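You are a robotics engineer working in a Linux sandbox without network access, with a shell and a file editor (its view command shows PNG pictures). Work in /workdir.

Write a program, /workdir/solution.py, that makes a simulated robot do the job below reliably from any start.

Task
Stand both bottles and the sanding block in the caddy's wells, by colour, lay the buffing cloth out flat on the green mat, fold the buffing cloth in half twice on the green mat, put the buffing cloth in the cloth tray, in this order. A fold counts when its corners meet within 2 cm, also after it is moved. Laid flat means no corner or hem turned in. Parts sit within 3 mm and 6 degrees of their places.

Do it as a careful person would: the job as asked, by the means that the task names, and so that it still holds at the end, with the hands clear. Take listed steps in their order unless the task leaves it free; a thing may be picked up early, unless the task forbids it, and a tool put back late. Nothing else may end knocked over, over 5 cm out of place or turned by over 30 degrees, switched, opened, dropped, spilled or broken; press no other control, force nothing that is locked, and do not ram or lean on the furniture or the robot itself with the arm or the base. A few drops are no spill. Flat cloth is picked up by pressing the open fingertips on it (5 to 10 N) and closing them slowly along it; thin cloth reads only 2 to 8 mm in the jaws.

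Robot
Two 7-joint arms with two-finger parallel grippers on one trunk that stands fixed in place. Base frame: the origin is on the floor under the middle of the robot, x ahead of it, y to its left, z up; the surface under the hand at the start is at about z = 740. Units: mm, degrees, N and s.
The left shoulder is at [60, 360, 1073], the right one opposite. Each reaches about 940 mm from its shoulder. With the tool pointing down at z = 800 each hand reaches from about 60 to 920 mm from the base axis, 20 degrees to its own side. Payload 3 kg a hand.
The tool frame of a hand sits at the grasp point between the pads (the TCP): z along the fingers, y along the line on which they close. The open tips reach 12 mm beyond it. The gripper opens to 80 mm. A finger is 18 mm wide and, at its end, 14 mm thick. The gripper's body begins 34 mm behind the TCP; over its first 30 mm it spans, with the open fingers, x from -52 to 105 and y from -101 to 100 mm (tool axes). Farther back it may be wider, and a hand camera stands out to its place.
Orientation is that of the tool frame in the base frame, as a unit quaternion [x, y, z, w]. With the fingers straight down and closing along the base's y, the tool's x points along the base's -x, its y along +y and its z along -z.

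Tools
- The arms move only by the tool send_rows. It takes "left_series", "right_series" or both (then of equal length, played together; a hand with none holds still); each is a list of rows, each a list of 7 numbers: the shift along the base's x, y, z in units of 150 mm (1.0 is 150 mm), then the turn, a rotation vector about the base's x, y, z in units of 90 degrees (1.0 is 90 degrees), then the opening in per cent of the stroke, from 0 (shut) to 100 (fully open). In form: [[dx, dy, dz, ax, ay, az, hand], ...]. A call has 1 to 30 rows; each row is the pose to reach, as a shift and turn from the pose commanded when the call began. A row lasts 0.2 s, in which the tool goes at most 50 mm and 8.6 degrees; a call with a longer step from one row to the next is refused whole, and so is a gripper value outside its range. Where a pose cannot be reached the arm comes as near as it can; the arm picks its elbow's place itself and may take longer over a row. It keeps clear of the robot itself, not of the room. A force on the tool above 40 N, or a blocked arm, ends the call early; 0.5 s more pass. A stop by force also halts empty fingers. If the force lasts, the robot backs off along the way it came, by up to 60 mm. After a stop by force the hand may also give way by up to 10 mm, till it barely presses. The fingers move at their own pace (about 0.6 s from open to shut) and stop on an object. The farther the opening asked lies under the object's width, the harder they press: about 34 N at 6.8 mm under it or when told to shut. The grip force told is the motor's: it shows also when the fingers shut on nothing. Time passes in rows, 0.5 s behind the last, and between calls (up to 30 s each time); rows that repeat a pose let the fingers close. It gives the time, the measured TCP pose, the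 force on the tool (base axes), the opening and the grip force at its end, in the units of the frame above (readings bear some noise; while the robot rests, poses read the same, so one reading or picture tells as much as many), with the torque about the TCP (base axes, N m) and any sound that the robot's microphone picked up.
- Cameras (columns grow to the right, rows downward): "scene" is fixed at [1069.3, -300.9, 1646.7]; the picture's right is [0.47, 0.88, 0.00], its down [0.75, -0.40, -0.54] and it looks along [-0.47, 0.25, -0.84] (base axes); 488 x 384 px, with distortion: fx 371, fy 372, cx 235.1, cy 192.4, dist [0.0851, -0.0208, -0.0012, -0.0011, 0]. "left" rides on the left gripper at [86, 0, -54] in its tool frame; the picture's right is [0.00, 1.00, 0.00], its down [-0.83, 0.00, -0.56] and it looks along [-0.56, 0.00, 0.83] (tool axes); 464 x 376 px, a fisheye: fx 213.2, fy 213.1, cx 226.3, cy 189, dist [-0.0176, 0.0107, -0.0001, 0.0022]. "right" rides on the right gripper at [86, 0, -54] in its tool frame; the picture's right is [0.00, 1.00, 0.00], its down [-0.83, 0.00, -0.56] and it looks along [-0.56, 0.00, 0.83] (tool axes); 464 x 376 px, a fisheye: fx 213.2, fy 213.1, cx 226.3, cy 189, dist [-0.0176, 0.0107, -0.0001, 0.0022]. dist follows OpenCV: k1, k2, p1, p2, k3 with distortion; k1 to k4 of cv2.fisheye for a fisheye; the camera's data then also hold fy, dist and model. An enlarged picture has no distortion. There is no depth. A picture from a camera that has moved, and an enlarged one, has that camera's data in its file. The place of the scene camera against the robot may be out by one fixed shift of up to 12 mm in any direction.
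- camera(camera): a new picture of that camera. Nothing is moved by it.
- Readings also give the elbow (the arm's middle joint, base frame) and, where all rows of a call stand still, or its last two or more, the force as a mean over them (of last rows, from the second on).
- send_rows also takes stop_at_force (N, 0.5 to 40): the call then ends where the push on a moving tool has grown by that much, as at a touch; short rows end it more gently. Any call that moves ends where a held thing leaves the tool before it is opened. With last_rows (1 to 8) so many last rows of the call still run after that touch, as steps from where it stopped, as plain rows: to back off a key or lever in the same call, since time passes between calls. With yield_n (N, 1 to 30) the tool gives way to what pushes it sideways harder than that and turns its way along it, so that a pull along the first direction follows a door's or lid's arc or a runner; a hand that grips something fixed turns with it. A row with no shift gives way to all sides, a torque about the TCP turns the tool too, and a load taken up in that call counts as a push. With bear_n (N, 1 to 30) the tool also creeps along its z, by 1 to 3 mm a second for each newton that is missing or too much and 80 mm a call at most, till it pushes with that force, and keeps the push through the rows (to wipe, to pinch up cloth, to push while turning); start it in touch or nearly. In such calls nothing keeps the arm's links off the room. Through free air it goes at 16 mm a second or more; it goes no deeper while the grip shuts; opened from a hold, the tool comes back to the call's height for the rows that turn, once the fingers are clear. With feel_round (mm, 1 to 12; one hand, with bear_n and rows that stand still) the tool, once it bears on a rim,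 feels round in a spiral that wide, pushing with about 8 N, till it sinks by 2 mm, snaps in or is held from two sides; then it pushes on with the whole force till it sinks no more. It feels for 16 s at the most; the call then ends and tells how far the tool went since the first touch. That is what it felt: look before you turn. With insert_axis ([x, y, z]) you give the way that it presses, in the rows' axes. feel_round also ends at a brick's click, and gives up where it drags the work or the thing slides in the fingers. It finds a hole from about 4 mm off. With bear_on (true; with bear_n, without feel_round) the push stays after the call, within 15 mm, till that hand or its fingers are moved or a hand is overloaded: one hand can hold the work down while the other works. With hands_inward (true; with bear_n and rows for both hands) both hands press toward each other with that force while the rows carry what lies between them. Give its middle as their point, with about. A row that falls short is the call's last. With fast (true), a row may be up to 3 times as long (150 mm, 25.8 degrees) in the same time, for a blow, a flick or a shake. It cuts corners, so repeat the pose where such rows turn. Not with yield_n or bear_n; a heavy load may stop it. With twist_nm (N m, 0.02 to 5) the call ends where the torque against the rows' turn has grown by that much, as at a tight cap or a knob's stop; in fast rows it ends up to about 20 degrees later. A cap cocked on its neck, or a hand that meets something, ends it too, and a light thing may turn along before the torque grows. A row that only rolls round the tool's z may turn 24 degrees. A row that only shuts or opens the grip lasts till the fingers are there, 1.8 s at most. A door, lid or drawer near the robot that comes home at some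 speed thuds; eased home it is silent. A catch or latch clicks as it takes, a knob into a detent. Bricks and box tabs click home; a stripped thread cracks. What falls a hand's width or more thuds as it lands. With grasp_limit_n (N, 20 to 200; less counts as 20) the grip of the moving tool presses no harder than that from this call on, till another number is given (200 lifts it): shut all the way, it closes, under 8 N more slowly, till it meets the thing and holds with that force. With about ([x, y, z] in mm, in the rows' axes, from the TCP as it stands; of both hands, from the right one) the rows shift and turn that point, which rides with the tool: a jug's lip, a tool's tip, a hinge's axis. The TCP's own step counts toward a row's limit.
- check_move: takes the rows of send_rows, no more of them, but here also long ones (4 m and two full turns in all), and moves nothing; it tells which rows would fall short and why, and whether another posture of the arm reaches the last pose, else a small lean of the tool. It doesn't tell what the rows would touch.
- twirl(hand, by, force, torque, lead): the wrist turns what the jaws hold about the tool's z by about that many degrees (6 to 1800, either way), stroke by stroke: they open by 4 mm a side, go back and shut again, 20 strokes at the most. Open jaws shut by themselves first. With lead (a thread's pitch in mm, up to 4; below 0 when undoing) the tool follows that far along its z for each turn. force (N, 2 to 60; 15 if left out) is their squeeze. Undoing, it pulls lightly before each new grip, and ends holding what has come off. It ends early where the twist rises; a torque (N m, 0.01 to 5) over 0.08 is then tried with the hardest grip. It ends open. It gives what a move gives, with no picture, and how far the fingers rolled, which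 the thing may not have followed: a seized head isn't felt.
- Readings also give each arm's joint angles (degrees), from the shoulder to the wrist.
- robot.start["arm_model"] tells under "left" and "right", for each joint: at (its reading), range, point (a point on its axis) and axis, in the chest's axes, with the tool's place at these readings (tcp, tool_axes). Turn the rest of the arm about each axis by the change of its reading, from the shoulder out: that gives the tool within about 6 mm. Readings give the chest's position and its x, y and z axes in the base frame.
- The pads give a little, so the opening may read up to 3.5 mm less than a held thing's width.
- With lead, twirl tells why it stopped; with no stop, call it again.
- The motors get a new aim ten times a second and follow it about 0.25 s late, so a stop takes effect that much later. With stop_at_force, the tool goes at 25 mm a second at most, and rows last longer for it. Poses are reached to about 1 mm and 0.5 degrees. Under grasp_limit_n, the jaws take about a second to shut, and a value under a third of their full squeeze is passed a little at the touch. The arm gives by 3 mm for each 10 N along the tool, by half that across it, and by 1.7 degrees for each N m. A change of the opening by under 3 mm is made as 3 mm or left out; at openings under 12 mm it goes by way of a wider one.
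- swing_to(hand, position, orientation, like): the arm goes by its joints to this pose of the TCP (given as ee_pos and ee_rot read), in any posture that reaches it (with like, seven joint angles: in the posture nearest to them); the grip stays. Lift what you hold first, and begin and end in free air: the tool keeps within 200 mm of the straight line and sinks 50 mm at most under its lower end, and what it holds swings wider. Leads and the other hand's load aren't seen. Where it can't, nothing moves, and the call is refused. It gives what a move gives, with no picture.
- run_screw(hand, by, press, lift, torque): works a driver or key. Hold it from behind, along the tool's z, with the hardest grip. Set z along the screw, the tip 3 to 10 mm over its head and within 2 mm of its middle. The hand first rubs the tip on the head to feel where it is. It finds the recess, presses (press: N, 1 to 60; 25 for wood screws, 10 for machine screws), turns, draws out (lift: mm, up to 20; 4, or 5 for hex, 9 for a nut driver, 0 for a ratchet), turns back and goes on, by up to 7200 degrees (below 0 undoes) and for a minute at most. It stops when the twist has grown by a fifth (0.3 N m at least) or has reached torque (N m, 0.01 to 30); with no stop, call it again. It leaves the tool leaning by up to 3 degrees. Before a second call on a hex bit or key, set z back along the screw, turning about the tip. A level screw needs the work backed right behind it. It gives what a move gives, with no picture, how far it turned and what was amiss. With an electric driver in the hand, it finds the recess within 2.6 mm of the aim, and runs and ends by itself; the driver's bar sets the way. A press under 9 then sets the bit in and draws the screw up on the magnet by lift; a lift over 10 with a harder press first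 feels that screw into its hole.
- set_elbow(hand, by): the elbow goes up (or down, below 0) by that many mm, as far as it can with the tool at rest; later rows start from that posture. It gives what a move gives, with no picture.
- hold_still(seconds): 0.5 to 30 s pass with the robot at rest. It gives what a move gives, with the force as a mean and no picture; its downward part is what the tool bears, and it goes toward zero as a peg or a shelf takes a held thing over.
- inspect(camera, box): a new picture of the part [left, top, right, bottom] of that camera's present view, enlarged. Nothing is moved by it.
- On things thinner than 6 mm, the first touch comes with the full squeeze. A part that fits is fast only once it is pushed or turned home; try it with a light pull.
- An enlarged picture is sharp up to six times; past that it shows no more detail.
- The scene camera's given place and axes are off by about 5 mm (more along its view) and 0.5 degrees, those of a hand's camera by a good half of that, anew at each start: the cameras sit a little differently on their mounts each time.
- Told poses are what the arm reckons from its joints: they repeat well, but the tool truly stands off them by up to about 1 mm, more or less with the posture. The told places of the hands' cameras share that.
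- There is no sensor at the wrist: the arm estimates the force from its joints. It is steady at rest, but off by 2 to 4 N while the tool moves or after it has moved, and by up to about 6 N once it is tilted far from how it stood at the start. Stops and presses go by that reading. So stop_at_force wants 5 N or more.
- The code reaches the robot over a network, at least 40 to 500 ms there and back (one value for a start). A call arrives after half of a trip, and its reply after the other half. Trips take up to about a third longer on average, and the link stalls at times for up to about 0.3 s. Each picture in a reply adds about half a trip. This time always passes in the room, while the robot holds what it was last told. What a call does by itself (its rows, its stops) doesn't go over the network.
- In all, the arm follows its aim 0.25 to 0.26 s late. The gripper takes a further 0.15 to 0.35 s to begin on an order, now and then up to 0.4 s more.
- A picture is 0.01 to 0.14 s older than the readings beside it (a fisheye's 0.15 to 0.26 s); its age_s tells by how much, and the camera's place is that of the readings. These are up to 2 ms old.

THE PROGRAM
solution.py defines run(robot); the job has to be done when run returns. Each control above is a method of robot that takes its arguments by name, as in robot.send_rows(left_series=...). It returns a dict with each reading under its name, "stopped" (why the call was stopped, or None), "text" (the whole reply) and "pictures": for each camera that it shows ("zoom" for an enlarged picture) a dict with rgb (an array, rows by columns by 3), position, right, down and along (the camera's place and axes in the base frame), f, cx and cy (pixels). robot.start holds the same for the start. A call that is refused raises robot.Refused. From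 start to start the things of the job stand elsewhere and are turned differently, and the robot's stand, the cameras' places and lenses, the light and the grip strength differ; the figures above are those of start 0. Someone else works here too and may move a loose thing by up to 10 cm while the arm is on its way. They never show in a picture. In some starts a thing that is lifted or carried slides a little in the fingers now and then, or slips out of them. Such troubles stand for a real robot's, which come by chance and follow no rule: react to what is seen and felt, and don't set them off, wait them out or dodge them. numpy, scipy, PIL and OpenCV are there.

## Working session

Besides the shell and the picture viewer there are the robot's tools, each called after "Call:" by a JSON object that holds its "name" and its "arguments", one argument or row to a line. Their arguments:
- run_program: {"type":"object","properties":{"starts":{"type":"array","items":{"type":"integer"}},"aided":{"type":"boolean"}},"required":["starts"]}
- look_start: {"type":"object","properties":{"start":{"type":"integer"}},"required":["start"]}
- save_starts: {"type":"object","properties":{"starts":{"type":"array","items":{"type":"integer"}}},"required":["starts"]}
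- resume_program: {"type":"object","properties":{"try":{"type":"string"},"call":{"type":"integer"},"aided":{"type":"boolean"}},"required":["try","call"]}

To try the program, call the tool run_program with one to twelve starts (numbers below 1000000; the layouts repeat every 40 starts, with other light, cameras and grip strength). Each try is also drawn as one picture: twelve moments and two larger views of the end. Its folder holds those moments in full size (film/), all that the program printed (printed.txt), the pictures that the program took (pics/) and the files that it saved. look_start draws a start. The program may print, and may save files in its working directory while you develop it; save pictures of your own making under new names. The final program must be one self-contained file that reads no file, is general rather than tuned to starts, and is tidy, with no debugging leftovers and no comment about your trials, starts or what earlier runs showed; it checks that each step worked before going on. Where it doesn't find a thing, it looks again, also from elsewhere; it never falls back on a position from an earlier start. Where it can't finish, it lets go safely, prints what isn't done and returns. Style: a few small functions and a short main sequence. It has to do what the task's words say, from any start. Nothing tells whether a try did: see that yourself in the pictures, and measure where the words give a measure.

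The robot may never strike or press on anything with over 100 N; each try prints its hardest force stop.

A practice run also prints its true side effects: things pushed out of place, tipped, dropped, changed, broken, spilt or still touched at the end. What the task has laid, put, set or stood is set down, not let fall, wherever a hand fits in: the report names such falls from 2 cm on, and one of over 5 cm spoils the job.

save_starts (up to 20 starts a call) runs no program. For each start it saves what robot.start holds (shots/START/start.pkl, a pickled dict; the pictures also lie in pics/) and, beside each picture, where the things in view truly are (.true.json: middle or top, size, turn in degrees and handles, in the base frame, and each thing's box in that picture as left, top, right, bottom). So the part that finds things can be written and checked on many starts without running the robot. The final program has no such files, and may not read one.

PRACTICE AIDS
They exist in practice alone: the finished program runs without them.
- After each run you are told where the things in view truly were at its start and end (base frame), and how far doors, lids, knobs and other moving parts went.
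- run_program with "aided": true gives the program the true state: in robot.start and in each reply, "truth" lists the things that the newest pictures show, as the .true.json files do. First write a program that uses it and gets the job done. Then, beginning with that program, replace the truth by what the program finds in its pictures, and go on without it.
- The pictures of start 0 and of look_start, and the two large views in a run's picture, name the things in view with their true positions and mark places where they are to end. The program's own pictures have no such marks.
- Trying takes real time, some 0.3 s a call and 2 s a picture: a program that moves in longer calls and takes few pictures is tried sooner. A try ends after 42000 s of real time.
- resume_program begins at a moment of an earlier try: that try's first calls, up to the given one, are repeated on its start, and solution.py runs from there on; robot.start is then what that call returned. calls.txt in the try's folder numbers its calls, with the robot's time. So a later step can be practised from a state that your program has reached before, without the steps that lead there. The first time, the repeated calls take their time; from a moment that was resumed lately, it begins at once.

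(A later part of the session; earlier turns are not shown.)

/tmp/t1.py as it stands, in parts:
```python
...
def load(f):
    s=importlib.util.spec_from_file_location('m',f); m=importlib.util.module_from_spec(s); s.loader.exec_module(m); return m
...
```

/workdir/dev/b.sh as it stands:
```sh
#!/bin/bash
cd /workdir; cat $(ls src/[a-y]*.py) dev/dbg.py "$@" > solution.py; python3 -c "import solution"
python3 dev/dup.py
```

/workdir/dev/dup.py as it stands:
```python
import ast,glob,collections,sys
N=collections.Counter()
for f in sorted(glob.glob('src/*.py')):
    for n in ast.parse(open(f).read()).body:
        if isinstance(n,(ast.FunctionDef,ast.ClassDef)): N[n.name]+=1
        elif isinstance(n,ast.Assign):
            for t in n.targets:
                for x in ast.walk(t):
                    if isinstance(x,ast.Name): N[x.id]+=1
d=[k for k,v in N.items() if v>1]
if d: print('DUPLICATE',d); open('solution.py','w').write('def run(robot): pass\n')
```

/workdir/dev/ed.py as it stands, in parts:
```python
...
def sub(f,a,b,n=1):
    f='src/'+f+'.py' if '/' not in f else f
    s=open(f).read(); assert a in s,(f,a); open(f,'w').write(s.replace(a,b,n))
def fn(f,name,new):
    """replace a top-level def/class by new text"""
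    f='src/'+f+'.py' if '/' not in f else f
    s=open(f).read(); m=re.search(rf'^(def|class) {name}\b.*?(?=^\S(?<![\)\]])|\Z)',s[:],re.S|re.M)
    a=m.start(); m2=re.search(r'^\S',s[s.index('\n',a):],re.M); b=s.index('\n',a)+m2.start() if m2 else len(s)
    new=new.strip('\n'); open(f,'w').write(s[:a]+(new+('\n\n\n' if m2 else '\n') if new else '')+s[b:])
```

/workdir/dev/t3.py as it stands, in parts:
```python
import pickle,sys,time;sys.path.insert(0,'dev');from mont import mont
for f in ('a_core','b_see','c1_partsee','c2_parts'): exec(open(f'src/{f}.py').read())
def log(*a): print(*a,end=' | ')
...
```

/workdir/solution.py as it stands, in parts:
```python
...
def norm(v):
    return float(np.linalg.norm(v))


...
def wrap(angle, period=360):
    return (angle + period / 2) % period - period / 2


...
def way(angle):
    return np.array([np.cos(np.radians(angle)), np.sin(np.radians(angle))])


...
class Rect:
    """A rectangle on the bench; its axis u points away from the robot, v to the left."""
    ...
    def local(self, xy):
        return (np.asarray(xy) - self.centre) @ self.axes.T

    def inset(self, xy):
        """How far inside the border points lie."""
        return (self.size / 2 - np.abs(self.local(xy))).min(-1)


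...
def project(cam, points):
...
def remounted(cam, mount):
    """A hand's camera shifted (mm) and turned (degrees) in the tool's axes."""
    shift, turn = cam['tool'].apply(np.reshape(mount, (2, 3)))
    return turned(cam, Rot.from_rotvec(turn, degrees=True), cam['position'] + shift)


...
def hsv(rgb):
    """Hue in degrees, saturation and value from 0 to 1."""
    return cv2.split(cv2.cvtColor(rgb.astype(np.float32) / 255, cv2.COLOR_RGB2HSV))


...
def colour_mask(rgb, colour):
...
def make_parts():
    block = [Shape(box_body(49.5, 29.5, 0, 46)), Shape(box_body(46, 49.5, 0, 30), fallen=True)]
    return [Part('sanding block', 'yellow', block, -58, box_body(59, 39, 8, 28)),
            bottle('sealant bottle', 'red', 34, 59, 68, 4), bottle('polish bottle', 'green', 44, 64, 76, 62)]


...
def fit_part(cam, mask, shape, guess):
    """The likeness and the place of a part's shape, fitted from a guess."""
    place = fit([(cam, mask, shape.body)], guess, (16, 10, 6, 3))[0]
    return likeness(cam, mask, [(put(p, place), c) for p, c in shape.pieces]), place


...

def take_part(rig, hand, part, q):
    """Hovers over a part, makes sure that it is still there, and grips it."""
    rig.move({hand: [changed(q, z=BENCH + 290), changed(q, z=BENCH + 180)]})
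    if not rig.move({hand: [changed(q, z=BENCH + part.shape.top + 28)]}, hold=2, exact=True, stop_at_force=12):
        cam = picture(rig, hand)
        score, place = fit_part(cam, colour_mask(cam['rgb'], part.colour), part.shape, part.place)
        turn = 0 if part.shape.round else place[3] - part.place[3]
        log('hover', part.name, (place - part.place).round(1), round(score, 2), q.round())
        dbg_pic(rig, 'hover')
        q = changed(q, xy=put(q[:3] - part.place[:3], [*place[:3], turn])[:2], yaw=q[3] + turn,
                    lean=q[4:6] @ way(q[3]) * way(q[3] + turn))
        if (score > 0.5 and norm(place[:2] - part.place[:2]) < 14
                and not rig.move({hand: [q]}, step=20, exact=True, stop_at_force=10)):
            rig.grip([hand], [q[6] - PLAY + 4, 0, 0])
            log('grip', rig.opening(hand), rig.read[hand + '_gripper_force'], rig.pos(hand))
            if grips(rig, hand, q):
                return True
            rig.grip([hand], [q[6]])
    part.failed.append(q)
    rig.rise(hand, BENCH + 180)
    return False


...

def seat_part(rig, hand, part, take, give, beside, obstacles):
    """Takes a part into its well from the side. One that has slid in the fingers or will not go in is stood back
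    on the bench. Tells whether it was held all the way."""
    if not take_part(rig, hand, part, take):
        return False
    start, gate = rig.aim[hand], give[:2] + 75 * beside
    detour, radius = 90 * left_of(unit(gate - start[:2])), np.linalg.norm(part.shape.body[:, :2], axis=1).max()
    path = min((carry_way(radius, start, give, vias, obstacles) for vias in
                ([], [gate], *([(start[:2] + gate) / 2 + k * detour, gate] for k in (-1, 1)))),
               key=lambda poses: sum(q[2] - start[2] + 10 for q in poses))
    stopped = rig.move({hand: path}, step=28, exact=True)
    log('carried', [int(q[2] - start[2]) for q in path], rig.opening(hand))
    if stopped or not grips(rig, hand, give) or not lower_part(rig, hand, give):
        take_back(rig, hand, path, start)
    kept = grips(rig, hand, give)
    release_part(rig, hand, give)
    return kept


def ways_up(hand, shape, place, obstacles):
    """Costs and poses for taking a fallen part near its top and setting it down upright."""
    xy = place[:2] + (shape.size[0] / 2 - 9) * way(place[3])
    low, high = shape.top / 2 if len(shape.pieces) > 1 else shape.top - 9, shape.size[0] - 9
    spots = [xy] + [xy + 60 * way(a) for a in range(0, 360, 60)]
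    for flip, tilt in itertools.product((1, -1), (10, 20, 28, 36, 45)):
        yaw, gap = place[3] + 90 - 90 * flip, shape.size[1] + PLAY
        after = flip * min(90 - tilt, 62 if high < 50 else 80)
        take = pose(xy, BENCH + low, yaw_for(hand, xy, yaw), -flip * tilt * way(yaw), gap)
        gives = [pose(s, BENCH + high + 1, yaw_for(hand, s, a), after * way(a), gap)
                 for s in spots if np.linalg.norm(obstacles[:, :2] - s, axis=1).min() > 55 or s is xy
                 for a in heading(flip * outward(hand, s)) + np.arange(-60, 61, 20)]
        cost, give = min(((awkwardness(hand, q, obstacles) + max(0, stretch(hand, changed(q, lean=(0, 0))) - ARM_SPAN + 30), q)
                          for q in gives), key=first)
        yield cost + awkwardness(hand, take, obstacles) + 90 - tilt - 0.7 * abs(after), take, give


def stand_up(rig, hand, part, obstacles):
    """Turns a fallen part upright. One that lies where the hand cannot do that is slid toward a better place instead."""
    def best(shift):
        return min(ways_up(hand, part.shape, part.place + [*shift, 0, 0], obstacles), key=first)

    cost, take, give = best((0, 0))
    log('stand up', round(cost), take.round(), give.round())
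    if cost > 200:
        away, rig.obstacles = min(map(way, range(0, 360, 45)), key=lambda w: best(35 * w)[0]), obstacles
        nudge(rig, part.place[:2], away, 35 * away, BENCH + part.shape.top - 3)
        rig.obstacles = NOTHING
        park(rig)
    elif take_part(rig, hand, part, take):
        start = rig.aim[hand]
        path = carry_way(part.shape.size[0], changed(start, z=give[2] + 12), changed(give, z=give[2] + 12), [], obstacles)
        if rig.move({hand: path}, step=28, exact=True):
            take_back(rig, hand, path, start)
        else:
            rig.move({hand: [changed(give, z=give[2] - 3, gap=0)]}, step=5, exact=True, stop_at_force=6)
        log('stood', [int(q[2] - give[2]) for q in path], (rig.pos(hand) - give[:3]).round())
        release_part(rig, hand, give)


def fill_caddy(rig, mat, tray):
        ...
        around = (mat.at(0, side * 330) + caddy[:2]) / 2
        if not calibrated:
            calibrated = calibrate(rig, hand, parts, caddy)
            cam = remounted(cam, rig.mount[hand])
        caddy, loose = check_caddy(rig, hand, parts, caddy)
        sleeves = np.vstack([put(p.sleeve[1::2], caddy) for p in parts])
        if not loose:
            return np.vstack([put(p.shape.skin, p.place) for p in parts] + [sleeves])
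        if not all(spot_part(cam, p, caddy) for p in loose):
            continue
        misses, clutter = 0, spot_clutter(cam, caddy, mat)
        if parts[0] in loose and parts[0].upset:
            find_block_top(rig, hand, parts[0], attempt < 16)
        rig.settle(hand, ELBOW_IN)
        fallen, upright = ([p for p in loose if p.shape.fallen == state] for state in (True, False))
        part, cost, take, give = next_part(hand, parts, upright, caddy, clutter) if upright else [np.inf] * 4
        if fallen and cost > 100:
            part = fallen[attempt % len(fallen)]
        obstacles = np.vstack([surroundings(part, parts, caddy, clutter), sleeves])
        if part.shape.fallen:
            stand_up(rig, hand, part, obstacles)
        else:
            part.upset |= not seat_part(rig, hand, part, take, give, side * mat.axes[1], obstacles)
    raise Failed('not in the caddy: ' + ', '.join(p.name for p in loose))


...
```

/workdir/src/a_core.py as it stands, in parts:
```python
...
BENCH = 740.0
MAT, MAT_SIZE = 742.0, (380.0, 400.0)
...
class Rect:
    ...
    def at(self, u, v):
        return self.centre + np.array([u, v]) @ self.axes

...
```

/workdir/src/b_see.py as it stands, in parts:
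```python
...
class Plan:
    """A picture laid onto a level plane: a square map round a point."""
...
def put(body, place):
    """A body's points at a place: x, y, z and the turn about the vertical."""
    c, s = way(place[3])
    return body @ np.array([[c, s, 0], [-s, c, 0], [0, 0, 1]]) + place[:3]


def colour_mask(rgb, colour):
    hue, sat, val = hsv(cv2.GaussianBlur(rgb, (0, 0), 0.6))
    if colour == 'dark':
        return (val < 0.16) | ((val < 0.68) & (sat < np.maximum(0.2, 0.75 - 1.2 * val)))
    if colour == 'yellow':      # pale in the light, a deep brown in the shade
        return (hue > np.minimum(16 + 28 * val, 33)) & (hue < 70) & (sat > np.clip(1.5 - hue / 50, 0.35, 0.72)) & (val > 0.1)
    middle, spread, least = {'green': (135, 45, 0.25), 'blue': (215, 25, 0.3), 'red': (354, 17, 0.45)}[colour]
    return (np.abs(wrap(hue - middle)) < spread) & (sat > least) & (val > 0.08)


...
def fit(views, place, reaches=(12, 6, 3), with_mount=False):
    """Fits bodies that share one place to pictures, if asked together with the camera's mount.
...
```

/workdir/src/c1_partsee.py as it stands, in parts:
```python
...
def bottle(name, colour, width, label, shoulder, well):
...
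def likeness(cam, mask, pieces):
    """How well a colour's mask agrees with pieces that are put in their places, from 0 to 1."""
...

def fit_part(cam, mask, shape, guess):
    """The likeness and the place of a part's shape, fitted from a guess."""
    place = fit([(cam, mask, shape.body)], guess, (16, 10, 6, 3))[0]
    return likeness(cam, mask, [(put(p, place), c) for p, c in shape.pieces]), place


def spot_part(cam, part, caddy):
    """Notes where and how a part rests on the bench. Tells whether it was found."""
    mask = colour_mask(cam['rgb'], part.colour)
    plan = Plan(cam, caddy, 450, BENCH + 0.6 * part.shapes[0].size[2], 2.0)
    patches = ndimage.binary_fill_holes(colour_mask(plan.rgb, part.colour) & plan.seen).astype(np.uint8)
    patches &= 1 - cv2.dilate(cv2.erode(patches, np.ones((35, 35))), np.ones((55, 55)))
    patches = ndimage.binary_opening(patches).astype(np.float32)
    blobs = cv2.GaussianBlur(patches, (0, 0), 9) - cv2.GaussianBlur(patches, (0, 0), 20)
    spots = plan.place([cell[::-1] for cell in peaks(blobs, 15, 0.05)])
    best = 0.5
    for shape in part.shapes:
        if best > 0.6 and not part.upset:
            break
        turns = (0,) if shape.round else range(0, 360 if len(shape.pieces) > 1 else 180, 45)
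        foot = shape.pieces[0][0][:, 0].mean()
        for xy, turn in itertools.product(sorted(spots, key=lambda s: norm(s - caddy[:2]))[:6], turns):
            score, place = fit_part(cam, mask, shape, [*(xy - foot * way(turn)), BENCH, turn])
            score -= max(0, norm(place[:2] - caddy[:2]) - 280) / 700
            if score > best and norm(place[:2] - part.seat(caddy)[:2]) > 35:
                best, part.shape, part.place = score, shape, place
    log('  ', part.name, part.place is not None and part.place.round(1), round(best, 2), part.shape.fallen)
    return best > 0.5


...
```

View /workdir/dev/m1.png

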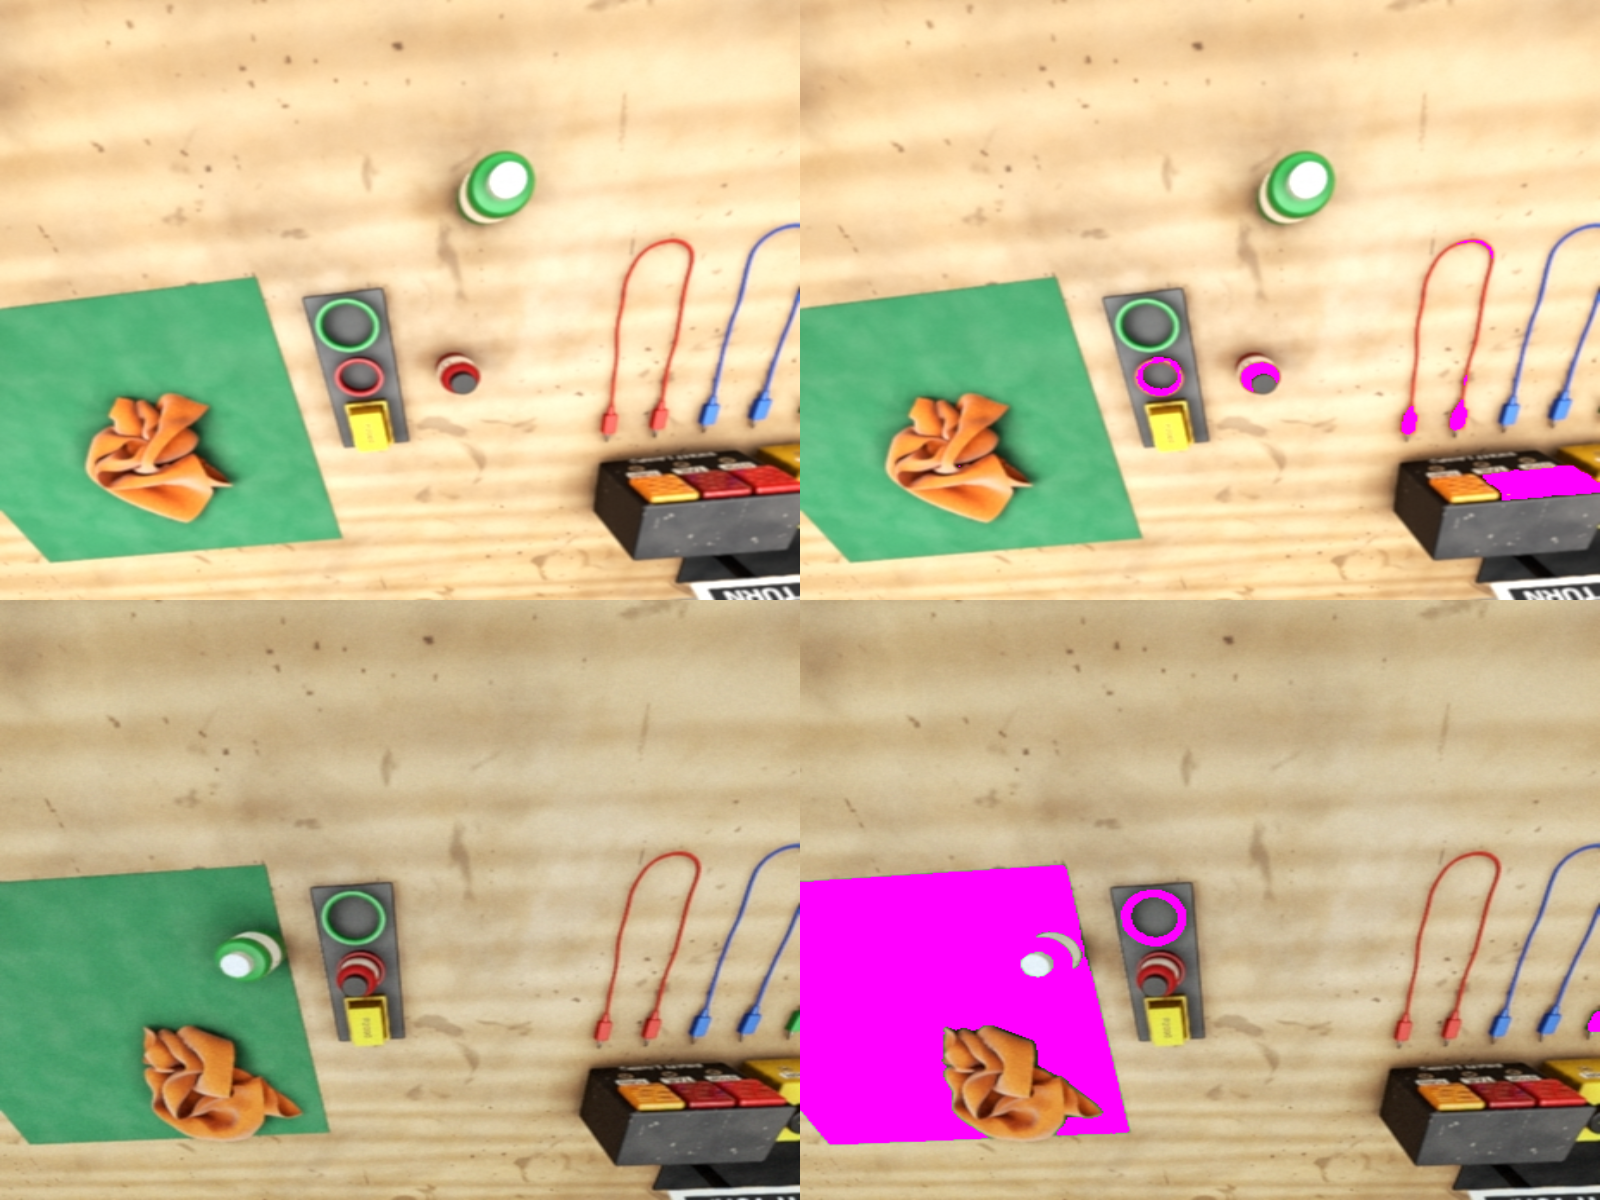

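```bash
cd /workdir && rm -f dev/m1.png && cat > dev/z1.py <<'E'
import pickle,cv2,numpy as np,sys
sys.path.insert(0,'.')
import solution as S
ims=[]
for f,col,name in (('runs/197_start172/p04_wide.pkl','red','sealant bottle'),('runs/197_start168/p04_wide.pkl','red','sealant bottle'),('runs/197_start168/p13_wide.pkl','green','polish bottle')):
    cam,T,read,mount=pickle.load(open(f,'rb'))
    rgb=cam['rgb']; m=S.colour_mask(rgb,col)
    u,v=S.project(cam,T[name]['centre'])[0].astype(int)
    o=rgb.copy(); o[m]=(255,0,255)
    h,s,val=S.hsv(cv2.GaussianBlur(rgb,(0,0),0.6))
    c=354 if col=='red' else 135
    H=cv2.applyColorMap(np.clip((S.wrap(h-c)+32)*4,0,255).astype(np.uint8),cv2.COLORMAP_JET)[:,:,::-1]
    Sa=cv2.applyColorMap((s*255).astype(np.uint8),cv2.COLORMAP_JET)[:,:,::-1]
    ims.append(np.hstack([cv2.resize(i[v-36:v+36,u-36:u+36,::-1],(360,360),interpolation=0) for i in (rgb,o,H,Sa)]))
cv2.imwrite('dev/m1.png',np.vstack(ims))
E
python3 dev/z1.py; ls runs/*/p*_wide.pkl | wc -l; ls dev/*.py | tr '\n' ' '
```

```text
977
dev/an.py dev/base.py dev/col.py dev/cs.py dev/cz.py dev/dbg.py dev/dg.py dev/dup.py dev/e1.py dev/e10.py dev/e2.py dev/e3.py dev/e4.py dev/e5.py dev/e6.py dev/e7.py dev/e8.py dev/e9.py dev/ed.py dev/f1.py dev/f2.py dev/f3.py dev/f4.py dev/f5.py dev/f6.py dev/f7.py dev/f8.py dev/f9.py dev/final.py dev/g1.py dev/g2.py dev/g3.py dev/g4.py dev/g5.py dev/g6.py dev/g7.py dev/g8.py dev/g_fold_tent.py dev/h1.py dev/h2.py dev/h3.py dev/h4.py dev/h5.py dev/h6.py dev/h7.py dev/h8.py dev/h9.py dev/i1.py dev/i2.py dev/j1.py dev/j2.py dev/j3.py dev/j4.py dev/j5.py dev/j6.py dev/j7.py dev/j8.py dev/k1.py dev/k2.py dev/k3.py dev/k4.py dev/k5.py dev/k6.py dev/k7.py dev/k8.py dev/k9.py dev/m0.py dev/m1.py dev/m2.py dev/m3.py dev/m4.py dev/m5.py dev/m6.py dev/m7.py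 dev/meas.py dev/mont.py dev/n0.py dev/n1.py dev/n2.py dev/n3.py dev/n4.py dev/n5.py dev/o1.py dev/o2.py dev/o3.py dev/ord.py dev/p2.py dev/p3.py dev/p4.py dev/pe.py dev/pp.py dev/q.py dev/seq.py dev/slips.py dev/stall.py dev/t1.py dev/t10.py dev/t11.py dev/t12.py dev/t13.py dev/t14.py dev/t15.py dev/t16.py dev/t17.py dev/t18.py dev/t19.py dev/t2.py dev/t3.py dev/t4.py dev/t5.py dev/t6.py dev/t7.py dev/t8.py dev/t9.py dev/tab.py dev/tab2.py dev/tr.py dev/u1.py dev/u2.py dev/u3.py dev/u4.py dev/u5.py dev/u6.py dev/u7.py dev/u8.py dev/u9.py dev/v1.py dev/v2.py dev/v3.py dev/v4.py dev/vo.py dev/vp.py dev/vq.py dev/vs.py dev/vt.py dev/vtop.py dev/vz.py dev/w1.py dev/w2.py dev/x1.py dev/x2.py dev/x3.py dev/x4.py dev/x5.py dev/y1.py dev/y2.py dev/z1.py 
```

View /workdir/dev/m1.png

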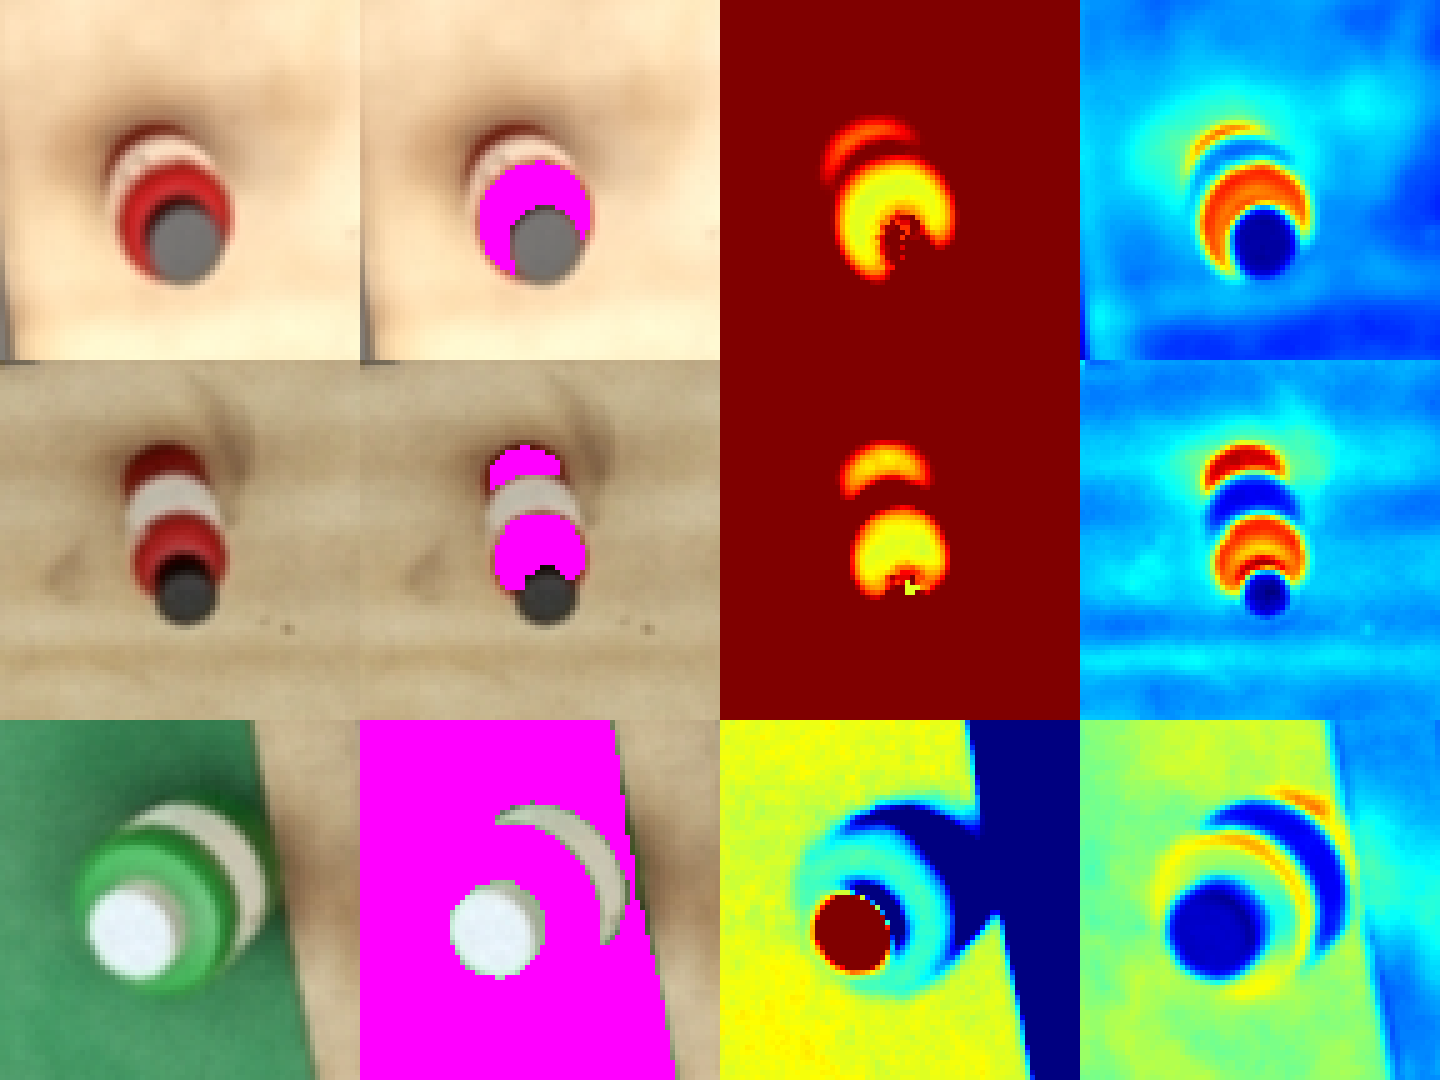

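```bash
cd /workdir && cp -r src src_bak197 && cat > dev/z2.py <<'E'
import pickle,cv2,numpy as np,sys,glob,time,re
sys.path.insert(0,'.')
import solution as S
from multiprocessing import Pool
cv2.setNumThreads(1)
fs={}
for f in sorted(glob.glob('runs/*/p0[14]_wide.pkl')):
    m=re.match(r'runs/(\d+)_start(\d+)/(p\d+)',f)
    if int(m[1])>120: fs[(int(m[2]),m[3])]=f
fs=list(fs.values()); print(len(fs))
old=S.colour_mask
def mk(lim,least):
    def cm(rgb,c):
        if c!='red': return old(rgb,c)
        h,s,v=S.hsv(cv2.GaussianBlur(rgb,(0,0),0.6)); h=S.wrap(h)
        return (h>-23)&(h<lim)&(s>least)&(v>0.08)
    return cm
V=[(11,.45),(14,.45),(16,.45),(18,.45)]
def job(f):
    cam,T,read,mount=pickle.load(open(f,'rb'))
    hand=min(S.HANDS,key=lambda h:S.norm(np.array(read[h+'_ee_pos'])-cam['position']))
    cam=S.remounted(dict(cam,tool=S.Rot.from_quat(read[hand+'_ee_rot'])),mount[hand])
    p=S.make_parts()[1]
    if p.name not in T or abs(T[p.name]['centre'][2]-786)>1.5: return None
    c=T[p.name]['centre']; out=[]
    for v in V:
        sc,pl=S.fit_part(cam,mk(*v)(cam['rgb'],'red'),p.shape,[c[0]+4,c[1]+4,740,0]); out+=[sc,S.norm(pl[:2]-c[:2])]
    return f,out
R=[r for r in Pool(2).map(job,fs) if r]
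A=np.array([r[1] for r in R]); print(len(A))
for i,v in enumerate(V): print(v,'score pct',np.percentile(A[:,2*i],[0,3,10,50]).round(2),'err',np.percentile(A[:,2*i+1],[50,90,100]).round(1))
for r in sorted(R,key=lambda r:min(r[1][::2]))[:8]: print(r[0],np.round(r[1],2))
E
OMP_NUM_THREADS=1 timeout 500 python3 dev/z2.py
```

```text
136
122
(11, 0.45) score pct [0.44 0.49 0.58 0.71] err [ 2.3  8.8 15.9]
(14, 0.45) score pct [0.49 0.57 0.71 0.78] err [ 2.1  5.8 15.7]
(16, 0.45) score pct [0.49 0.61 0.73 0.81] err [ 2.   5.5 15.7]
(18, 0.45) score pct [0.48 0.6  0.75 0.83] err [ 2.1  5.7 11.7]
runs/172_start2/p01_wide.pkl [ 0.44 13.28  0.71  1.39  0.76  1.32  0.79  1.47]
runs/197_start172/p04_wide.pkl [ 0.44 14.31  0.73  1.55  0.77  1.59  0.8   1.56]
runs/163_start4/p01_wide.pkl [ 0.46 10.21  0.49 10.17  0.49 10.15  0.48 10.2 ]
runs/195_start132/p04_wide.pkl [ 0.47 12.96  0.73  1.68  0.76  1.68  0.76  1.79]
runs/186_start92/p04_wide.pkl [ 0.51 11.63  0.77  1.32  0.79  1.56  0.51 11.73]
runs/163_start14/p01_wide.pkl [0.51 9.05 0.53 9.01 0.82 4.29 0.53 9.01]
runs/170_start7/p01_wide.pkl [ 0.54 10.34  0.58 10.26  0.58 10.35  0.74  1.88]
runs/197_start167/p01_wide.pkl [0.54 8.61 0.56 8.43 0.57 8.35 0.61 8.25]
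```

```bash
cd /workdir && python3 - <<'E'
import sys; sys.path.insert(0,'dev')
from ed import *
sub('src/b_see.py',"'red': (354, 17, 0.45)","'red': (356, 19.5, 0.45)")
fn('src/c1_partsee.py','fit_part','''def fit_part(cam, mask, shape, guess):
    """The likeness and the place of a part's shape, fitted from a guess: as a whole, or else by a bottle's shoulder."""
    def fitted(body, trust):
        place = fit([(cam, mask, body)], guess, (16, 10, 6, 3))[0]
        return trust * likeness(cam, mask, [(put(p, place), c) for p, c in shape.pieces]), place

    whole = fitted(shape.body, 1)
    return max(whole, fitted(shape.pieces[2][0], 0.9), key=first) if shape.round and whole[0] < 0.7 else whole


def part_mask(cam, colour, mat):
    """Where a part's colour shows. The mat is green too, but of a bluer hue than the bottle."""
    mask = colour_mask(cam['rgb'], colour)
    rim = project(cam, [[*mat.at(*205 * w / np.abs(w).max()), MAT] for w in map(way, range(0, 360, 15))])
    over = cv2.fillPoly(np.zeros(mask.shape, np.uint8), [np.clip(rim, -9999, 9999).astype(np.int32)], 1) > 0
    if colour != 'green' or (mask & over).sum() < 500:
        return mask
    hue = hsv(cv2.GaussianBlur(cam['rgb'], (0, 0), 1))[0]
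    return np.where(over, ndimage.binary_opening(mask & (~over | (hue < np.median(hue[mask & over]) - 7))), mask)
''')
sub('src/c1_partsee.py','''def spot_part(cam, part, caddy):
    """Notes where and how a part rests on the bench. Tells whether it was found."""
    mask = colour_mask(cam['rgb'], part.colour)
    plan = Plan(cam, caddy, 450, BENCH + 0.6 * part.shapes[0].size[2], 2.0)
    patches = ndimage.binary_fill_holes(colour_mask(plan.rgb, part.colour) & plan.seen).astype(np.uint8)
''','''def spot_part(cam, part, caddy, mat):
    """Notes where and how a part rests on the bench. Tells whether it was found."""
    mask = part_mask(cam, part.colour, mat)
    plan = Plan(dict(cam, rgb=mask.astype(np.float32)), caddy, 450, BENCH + 0.6 * part.shapes[0].size[2], 2.0)
    patches = ndimage.binary_fill_holes(plan.rgb > 0.5).astype(np.uint8)
''')
E
cat dev/ed.py; cat src/a_core.py; cat src/h_main.py
```

```text
import re
def sub(f,a,b,n=1):
    f='src/'+f+'.py' if '/' not in f else f
    s=open(f).read(); assert a in s,(f,a); open(f,'w').write(s.replace(a,b,n))
def fn(f,name,new):
    """replace a top-level def/class by new text"""
    f='src/'+f+'.py' if '/' not in f else f
    s=open(f).read(); m=re.search(rf'^(def|class) {name}\b.*?(?=^\S(?<![\)\]])|\Z)',s[:],re.S|re.M)
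    a=m.start(); m2=re.search(r'^\S',s[s.index('\n',a):],re.M); b=s.index('\n',a)+m2.start() if m2 else len(s)
    new=new.strip('\n'); open(f,'w').write(s[:a]+(new+('\n\n\n' if m2 else '\n') if new else '')+s[b:])
import itertools

import cv2
import numpy as np
from scipy import ndimage, optimize
from scipy.spatial.transform import Rotation as Rot

HANDS = ('left', 'right')
SIDE = {'left': 1, 'right': -1}
OTHER = {'left': 'right', 'right': 'left'}
SHOULDER = {h: np.array([60.0, 360.0 * SIDE[h], 1073.0]) for h in HANDS}
UPPER_ARM, FOREARM = 327.0, 393.0
ARM_SPAN = 703.0        # shoulder to wrist, a little short of the stretched arm
TIP = 12.0              # fingertips beyond the TCP
BENCH = 740.0
MAT, MAT_SIZE = 742.0, (380.0, 400.0)
CLOTH = 296.0           # side of the square cloth
HALF = CLOTH / 2
TRAY_SIZE, TRAY_FLOOR, TRAY_RIM = 210.0, 744.0, 765.0
OVER, CLEAR = 900.0, 1190.0     # TCP heights above the filled caddy, and above everything on the bench
LENS = np.array([86.0, 0.0, -54.0])     # hand camera in the tool frame
BODY = np.array([[(-23, -102, -105), (23, 102, -34)],       # boxes round the gripper, its camera and the wrist
                 [(-53, -24, -105), (105, 24, -49)], [(-62, -62, -280), (62, 62, -105)]])
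NOTHING = np.zeros((1, 3))      # a set of obstacles that is in nobody's way


class Failed(Exception):
    """A step could not be done."""


def require(condition, problem):
    if not condition:
        raise Failed(problem)


# ---------------------------------------------------------------- geometry

def first(entry):
    return entry[0]


def norm(v):
    return float(np.linalg.norm(v))


def unit(v):
    return np.asarray(v, float) / (norm(v) + 1e-9)


def wrap(angle, period=360):
    return (angle + period / 2) % period - period / 2


def heading(v):
    return float(np.degrees(np.arctan2(v[1], v[0])))


def way(angle):
    return np.array([np.cos(np.radians(angle)), np.sin(np.radians(angle))])


def left_of(v):
    return np.array([-v[1], v[0]])


class Rect:
    """A rectangle on the bench; its axis u points away from the robot, v to the left."""

    def __init__(self, centre, angle, size):
        quarter = round(angle / 90)
        self.centre, self.angle = np.asarray(centre[:2], float), angle - 90 * quarter
        self.size = np.array(size[::-1] if quarter % 2 else size, float)
        self.axes = np.array([way(self.angle), way(self.angle + 90)])

    def at(self, u, v):
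        return self.centre + np.array([u, v]) @ self.axes

    def local(self, xy):
        return (np.asarray(xy) - self.centre) @ self.axes.T

    def inset(self, xy):
        """How far inside the border points lie."""
        return (self.size / 2 - np.abs(self.local(xy))).min(-1)


def pose(xy, z, yaw=0.0, lean=(0, 0), gap=80.0):
    """A hand's pose: place, turn about the vertical, the way the fingers lean (degrees), opening."""
    return np.array([xy[0], xy[1], z, yaw, lean[0], lean[1], gap], float)


def changed(q, xy=None, z=None, yaw=None, lean=None, gap=None):
    q = q.copy()
    for where, value in ((slice(0, 2), xy), (2, z), (3, yaw), (slice(4, 6), lean), (6, gap)):
        if value is not None:
            q[where] = value
    return q


def tool_rot(q):
    return (Rot.from_rotvec([q[5], -q[4], 0], degrees=True) * Rot.from_euler('z', q[3], degrees=True)
            * Rot.from_quat([0, 1, 0, 0]))


def finger_way(q):
    tilt = np.radians(np.hypot(q[4], q[5]))
    return np.array([*unit(q[4:6]) * np.sin(tilt), -np.cos(tilt)])


def outward(hand, xy):
    return unit(np.asarray(xy[:2]) - SHOULDER[hand][:2])


def nearer_hand(xy):
    return 'left' if xy[1] > 0 else 'right'


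def stretch(hand, q):
    """Distance from the shoulder to the wrist that a pose needs."""
    axis = finger_way(q)
    v = q[:3] - 207 * axis - SHOULDER[hand]
    along = v @ axis
    return float(np.hypot(along, norm(v - along * axis) - 88))


def wrist_bend(hand, q):
    """Angle between the forearm and the fingers; near zero the wrist would have to spin round."""
    lean = q[4:6] @ outward(hand, q)
    wrist = [norm(q[:2] - SHOULDER[hand][:2]), q[2] - SHOULDER[hand][2]] + 207 * way(90 + lean) - 88 * way(lean)
    cosine = (norm(wrist) ** 2 + FOREARM ** 2 - UPPER_ARM ** 2) / (2 * norm(wrist) * FOREARM)
    return 78 + heading(wrist) - np.degrees(np.arccos(min(cosine, 1))) - lean


def body_height(q):
    """How high the lowest point of the hand, fingers apart, is over the bench."""
    return q[2] - BENCH + (BODY * tool_rot(q).as_matrix()[2]).min(1).sum(1).min()


def leaned_out(hand, q, span=ARM_SPAN):
    """The pose with the fingers leaning outward as far as the arm's length calls for, and lifted if it has to be."""
    best = q
    for extra in range(1, 60):
        if stretch(hand, best) <= span:
            break
        trial = changed(q, lean=q[4:6] + extra * outward(hand, q))
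        if stretch(hand, trial) > stretch(hand, best):
            break
        best = trial
    return q if best is q else changed(best, z=q[2] + max(0, 8 - body_height(best)))


def easy_yaw(hand, xy):
    """The yaw at which the last joint is in the middle of its range."""
    return heading(outward(hand, xy)) - 45 * SIDE[hand]


def yaw_for(hand, xy, yaw, period=360):
    return easy_yaw(hand, xy) + wrap(yaw - easy_yaw(hand, xy), period)


def clearance(q, points):
    """How near the hand comes to any of the points and, fingers apart, to the bench."""
    local = (points - q[:3]) @ tool_rot(q).as_matrix()
    local[:, 1] = np.abs(local[:, 1])
    pad = q[6] / 2
    boxes = np.array([[(-9, pad, -12), (9, pad + 15, TIP)], [(-12, pad, -34), (12, pad + 28, -12)], *BODY])
    outside = np.maximum(boxes[:, None, 0] - local, local - boxes[:, None, 1])
    return float(min(body_height(q), (np.linalg.norm(np.maximum(outside, 0), axis=2) + np.minimum(outside.max(2), 0)).min()))


def awkwardness(hand, q, obstacles):
    """A cost that is small for a roomy pose in easy reach, and over 100 for one that cannot be taken."""
    room, far = clearance(q, obstacles), stretch(hand, q)
    twist = abs(q[3] - easy_yaw(hand, q))
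    return (max(0, 20 - room) + 30 * max(0, 6 - room) + 0.2 * max(0, far - ARM_SPAN + 25) + 20 * max(0, far - ARM_SPAN)
            + 0.02 * twist + 4 * max(0, twist - 140) + 2 * max(0, 18 - wrist_bend(hand, q)))


# ---------------------------------------------------------------- the arms

def row(position, rotation, q):
    """The row that takes a hand from a position and rotation to a pose."""
    return [*((q[:3] - position) / 150).tolist(), *((tool_rot(q) * rotation.inv()).as_rotvec(degrees=True) / 90).tolist(),
            float(np.clip(q[6] / 0.8, 0, 100))]


class Rig:
    """Moves the hands through absolute poses and keeps the newest readings."""

    def __init__(self, robot):
        self.robot = robot
        self.read = robot.start
        self.mount = {h: np.zeros(6) for h in HANDS}
        self.obstacles, self.slack = NOTHING, 0
        self.aim = {h: self.measured(h, min(self.opening(h), 80.0)) for h in HANDS}

    def pos(self, hand):
        return np.array(self.read[hand + '_ee_pos'], float)

    def rot(self, hand):
        return Rot.from_quat(self.read[hand + '_ee_rot'])

    def opening(self, hand):
        return float(self.read[hand + '_opening'])

    def measured(self, hand, gap):
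        p, axis = self.pos(hand), self.rot(hand).apply([0, 0, 1])
        q = pose(p, p[2], 0, unit(axis[:2]) * np.degrees(np.arccos(np.clip(-axis[2], -1, 1))), gap)
        roll = (tool_rot(q).inv() * self.rot(hand)).as_rotvec(degrees=True)[2]
        return changed(q, yaw=yaw_for(hand, p, -roll))

    def trace(self, ways, step, span):
        """Poses, one a row, along straight lines through each hand's waypoints."""
        now = {h: self.measured(h, self.aim[h][6]) for h in ways}
        rows = {h: [] for h in ways}
        for i in range(max(len(w) for w in ways.values())):
            goal = {h: w[min(i, len(w) - 1)] for h, w in ways.items()}
            part = np.linspace(0, 1, 41)
            fine = {h: np.array([leaned_out(h, now[h] + (goal[h] - now[h]) * t, span) if t else now[h] for t in part])
                    for h in ways}
            cost = np.full(40, 1e-4)
            for path in fine.values():
                d = np.diff(path, axis=0)
                turn = np.hypot(d[:, 3], np.hypot(d[:, 4], d[:, 5])) + 0.3 * np.hypot(d[:, 4], d[:, 5])
                cost = np.maximum(cost, np.maximum(np.linalg.norm(d[:, :3], axis=1) / step, turn / 7.8))
            run = np.r_[0, np.cumsum(cost)]
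            marks = np.linspace(0, run[-1], int(np.ceil(run[-1])) + 1)[1:]
            for h, path in fine.items():
                rows[h] += list(np.array([np.interp(marks, run, column) for column in path.T]).T)
                now[h] = path[-1]
        return rows

    def move(self, ways, step=45.0, hold=0, exact=False, **options):
        """ways: {hand: [pose, ...]}. Unless exact, far hands lean outward. Returns why it was stopped, or None."""
        rows = {h: r + [r[-1]] * hold for h, r in self.trace(ways, step, np.inf if exact else ARM_SPAN).items()}
        for h in ways:
            least = min(1, clearance(self.measured(h, self.aim[h][6]), self.obstacles) - 1)
            if min(clearance(q, self.obstacles) for q in rows[h]) < least:
                log('  NO ROOM', h, min(rows[h], key=lambda q: clearance(q, self.obstacles)).round().tolist())
                return 'no room'
        base = {h: (self.pos(h), self.rot(h)) for h in ways}
        self.aim.update({h: w[-1].copy() for h, w in ways.items()})
        for begin in range(0, len(next(iter(rows.values()))), 30):
            series = {}
            for h in ways:
                part, (p, r) = rows[h][begin:begin + 30], base[h]
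                series[h + '_series'] = [row(p, r, q) for q in part]
                base[h] = (part[-1][:3], tool_rot(part[-1]))
            self.read = self.robot.send_rows(**series, **options)
            if self.read['stopped'] or any(norm(self.pos(h) - base[h][0]) > 9 for h in ways):
                return self.read['stopped'] or 'out of reach'
        return None

    def rise(self, hand, z):
        return self.move({hand: [changed(self.measured(hand, self.aim[hand][6]), z=z)]}, step=25, exact=True)

    def settle(self, hand, elbow=0):
        """In free air, swings an arm that is wound up or short of its aim into a plain posture,
        with the elbow this far inward."""
        joints, q = self.read[hand + '_joint angles'], leaned_out(hand, self.aim[hand])
        if abs(joints[2] + elbow) > 18 or abs(joints[4]) > 80 or norm(self.pos(hand) - q[:3]) > 9:
            out = heading(outward(hand, q))
            plain = [elbow - SIDE[hand] * out, joints[1], -elbow, joints[3], 0, 70, float(SIDE[hand] * (q[3] - out))]
            t = self.read['t']  # DBG
            try:
                self.read = self.robot.swing_to(hand=hand, position=q[:3].tolist(),
                                                orientation=tool_rot(q).as_quat().tolist(), like=plain)
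            except self.robot.Refused:
                self.aim[hand] = self.measured(hand, q[6])
            log('settle', hand, joints, '->', self.read[hand + '_joint angles'], round(self.read['t'] - t, 1), self.read['stopped'])

    def grip(self, hands, gaps, **options):
        """Takes the fingers through these openings, a row each, with the hands at rest."""
        rows = [[0, 0, 0, 0, 0, 0, float(g / 0.8)] for g in gaps]
        self.read = self.robot.send_rows(**{h + '_series': rows for h in hands}, **options)
        for h in hands:
            self.aim[h][6] = gaps[-1]
        return self.read['stopped']


def parked(hand):
    return pose((440, 420 * SIDE[hand]), CLEAR)


def park(rig, hands=HANDS):
    rig.move({h: [changed(rig.aim[h], z=max(rig.aim[h][2], OVER)), parked(h)] for h in hands})
    for hand in hands:
        rig.settle(hand)


def make_way(rig, hand):
    """Parks the other hand, unless it is parked. This one draws back with it, as it may stand in its way."""
    if norm(rig.aim[OTHER[hand]][:3] - parked(OTHER[hand])[:3]) > 1:
        park(rig)


# ---------------------------------------------------------------- the job

ATTEMPTS = 12


def find_tray(rig, tray, caddy):
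    """Looks where the tray stands now, and notes its rim and the caddy as the things to keep clear of."""
    cam = look_down(rig, nearer_hand(tray.centre), tray.centre, 230)
    tray = find_sheet([cam], 'blue', TRAY_SIZE, TRAY_RIM - 3) or survey(rig, tray)[1]
    rim = [[*tray.at(*p), TRAY_RIM] for t in np.linspace(-105, 105, 15) for edge in (-105, 105) for p in ((t, edge), (edge, t))]
    rig.obstacles = np.vstack([caddy, rim])
    log('tray', (tray.centre - rig.robot.T['cloth tray_top']['top'][:2]).round(), round(wrap(tray.angle - rig.robot.T['cloth tray_top']['yaw'], 90)))
    return tray


def do_cloth(rig, mat, tray, caddy):
    """Spreads the cloth, folds it twice and stows it. Where a step goes wrong, it is spread anew."""
    side, open_corner = int(np.sign(mat.local(tray.centre)[1])), None
    for attempt in range(ATTEMPTS):
        rig.slack = attempt
        try:
            tray = find_tray(rig, tray, caddy)
            sheet, open_corner = spread_cloth(rig, mat, tray, open_corner), None
            dbg_flat(rig, mat, sheet, side)
            open_corner = mat.at(-190, -side * HALF)
            corners = lay_half_over(rig, mat, sheet, side, *place_for_folds(mat, rig.obstacles, side))
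            folded = fold_again(rig, mat, *corners[::side])
            tray = find_tray(rig, tray, caddy)
            open_corner = tray.at(-HALF / 2, -side * HALF / 2)
            stow(rig, mat, tray, *folded)
            dbg_done(rig)
            return
        except Failed as problem:
            dbg_failed(rig, problem)
            put_down(rig, mat)
            if attempt == ATTEMPTS - 1:
                raise


def run(robot):
    robot = Spy(robot)  # DBG
    rig = Rig(robot)
    robot.rig = rig  # DBG
    try:
        mat, tray = survey(rig)
        rig.obstacles = caddy = fill_caddy(rig, mat, tray)
        for hand in HANDS:
            mat = measure_mat(rig, hand, mat)
        rig.mat_dbg = (mat.centre, mat.angle, mat.size)  # DBG
        do_cloth(rig, mat, tray, caddy)
    except (Failed, robot.Refused) as problem:
        print('The job is not done:', problem)
    park(rig)
```

```bash
cd /workdir && python3 - <<'E'
import sys; sys.path.insert(0,'dev')
from ed import *
f='c2_parts'
sub(f,"def take_part(rig, hand, part, q):","def take_part(rig, hand, mat, part, q):")
sub(f,"colour_mask(cam['rgb'], part.colour), part.shape, part.place)","part_mask(cam, part.colour, mat), part.shape, part.place)")
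sub(f,"def seat_part(rig, hand, part, take, give, beside, obstacles):","def seat_part(rig, hand, mat, part, take, give, obstacles):")
sub(f,"take_part(rig, hand, part, take)","take_part(rig, hand, mat, part, take)",2)
sub(f,"give[:2] + 75 * beside","give[:2] + 75 * np.sign(mat.local(give[:2])[1]) * mat.axes[1]")
sub(f,"def ways_up(hand, shape, place, obstacles):","def ways_up(hand, mat, shape, place, obstacles):")
sub(f,"    spots = [xy] + [xy + 60 * way(a) for a in range(0, 360, 60)]\n","""    spots = [xy] + [s for s in (xy + 60 * way(a) for a in range(0, 360, 60))
                    if np.linalg.norm(obstacles[:, :2] - s, axis=1).min() > 55 and mat.inset(s) < -20]
""")
sub(f,"""                 for s in spots if np.linalg.norm(obstacles[:, :2] - s, axis=1).min() > 55 or s is xy
                 for a in""","""                 for s in spots for a in""")
sub(f,"def stand_up(rig, hand, part, obstacles):","def stand_up(rig, hand, mat, part, obstacles):")
sub(f,"ways_up(hand, part.shape,","ways_up(hand, mat, part.shape,")
sub(f,"away, 35 * away, BENCH + part.shape.top - 3)","away, BENCH + part.shape.top - 3, 35 * away)")
sub(f,"spot_part(cam, p, caddy)","spot_part(cam, p, caddy, mat)")
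sub(f,"stand_up(rig, hand, part, obstacles)","stand_up(rig, hand, mat, part, obstacles)")
sub(f,"seat_part(rig, hand, part, take, give, side * mat.axes[1], obstacles)","seat_part(rig, hand, mat, part, take, give, obstacles)")
E
dev/b.sh dev/q.py; cat > dev/z3.py <<'E'
import pickle,cv2,numpy as np,sys,glob,time,re
sys.path.insert(0,'.')
import solution as S
S.log=lambda *a:None
from multiprocessing import Pool
cv2.setNumThreads(1)
fs={}
for f in sorted(glob.glob('runs/*/p*_wide.pkl')):
    m=re.match(r'runs/(\d+)_start(\d+)/(p\d+)',f)
    if int(m[1])>120 and (m[3] in('p01','p04') or int(m[3][1:])>=10): fs[(int(m[2]),m[3])]=f
fs=list(fs.values()); print(len(fs))
def job(f):
    cam,T,read,mount=pickle.load(open(f,'rb'))
    hand=min(S.HANDS,key=lambda h:S.norm(np.array(read[h+'_ee_pos'])-cam['position']))
    cam=S.remounted(dict(cam,tool=S.Rot.from_quat(read[hand+'_ee_rot'])),mount[hand])
    t=T.get('green mat_top') or T['green mat']; mat=S.Rect(t['top'],S.wrap(t['yaw'],90),S.MAT_SIZE)
    out=[]; parts=S.make_parts(); c=T['polishing caddy']; caddy=np.array([*c['centre'][:2],740,180+S.wrap(c['yaw'],180)])
    for p in parts:
        if p.name not in T or S.norm(T[p.name]['centre'][:2]-caddy[:2])<66: continue
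        ok=S.spot_part(cam,p,caddy,mat)
        sc=S.fit_part(cam,S.part_mask(cam,p.colour,mat),p.shape,p.place)[0] if ok else 0
        out.append((f,p.name,round(sc,2),round(S.norm(p.place[:2]-T[p.name]['centre'][:2])) if ok else 999,p.shape.fallen,T[p.name]['centre'][2]))
    return out
R=sum(Pool(2).map(job,fs),[]); print(len(R))
for n in ('sanding block','sealant bottle','polish bottle'):
    A=np.array([r[2:4] for r in R if r[1]==n]); print(n,np.percentile(A[:,0],[0,3,10,50]),np.percentile(A[:,1],[50,90,100]))
for r in R:
    if r[3]>9 or r[2]<0.62 or r[4]: print(r)
E
OMP_NUM_THREADS=1 timeout 550 python3 dev/z3.py
```

```text
425multiprocessing.pool.RemoteTraceback: 
"""
Traceback (most recent call last):
  File "/workdir/dev/z3.py", line 17, in job
    out=[]; parts=S.make_parts(); c=T['polishing caddy']; caddy=np.array([*c['centre'][:2],740,180+S.wrap(c['yaw'],180)])
                                    ~^^^^^^^^^^^^^^^^^^^
KeyError: 'polishing caddy'
"""

The above exception was the direct cause of the following exception:

Traceback (most recent call last):
  File "/workdir/dev/z3.py", line 24, in <module>
    R=sum(Pool(2).map(job,fs),[]); print(len(R))
          ~~~~~~~~~~~^^^^^^^^
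KeyError: 'polishing caddy'
```

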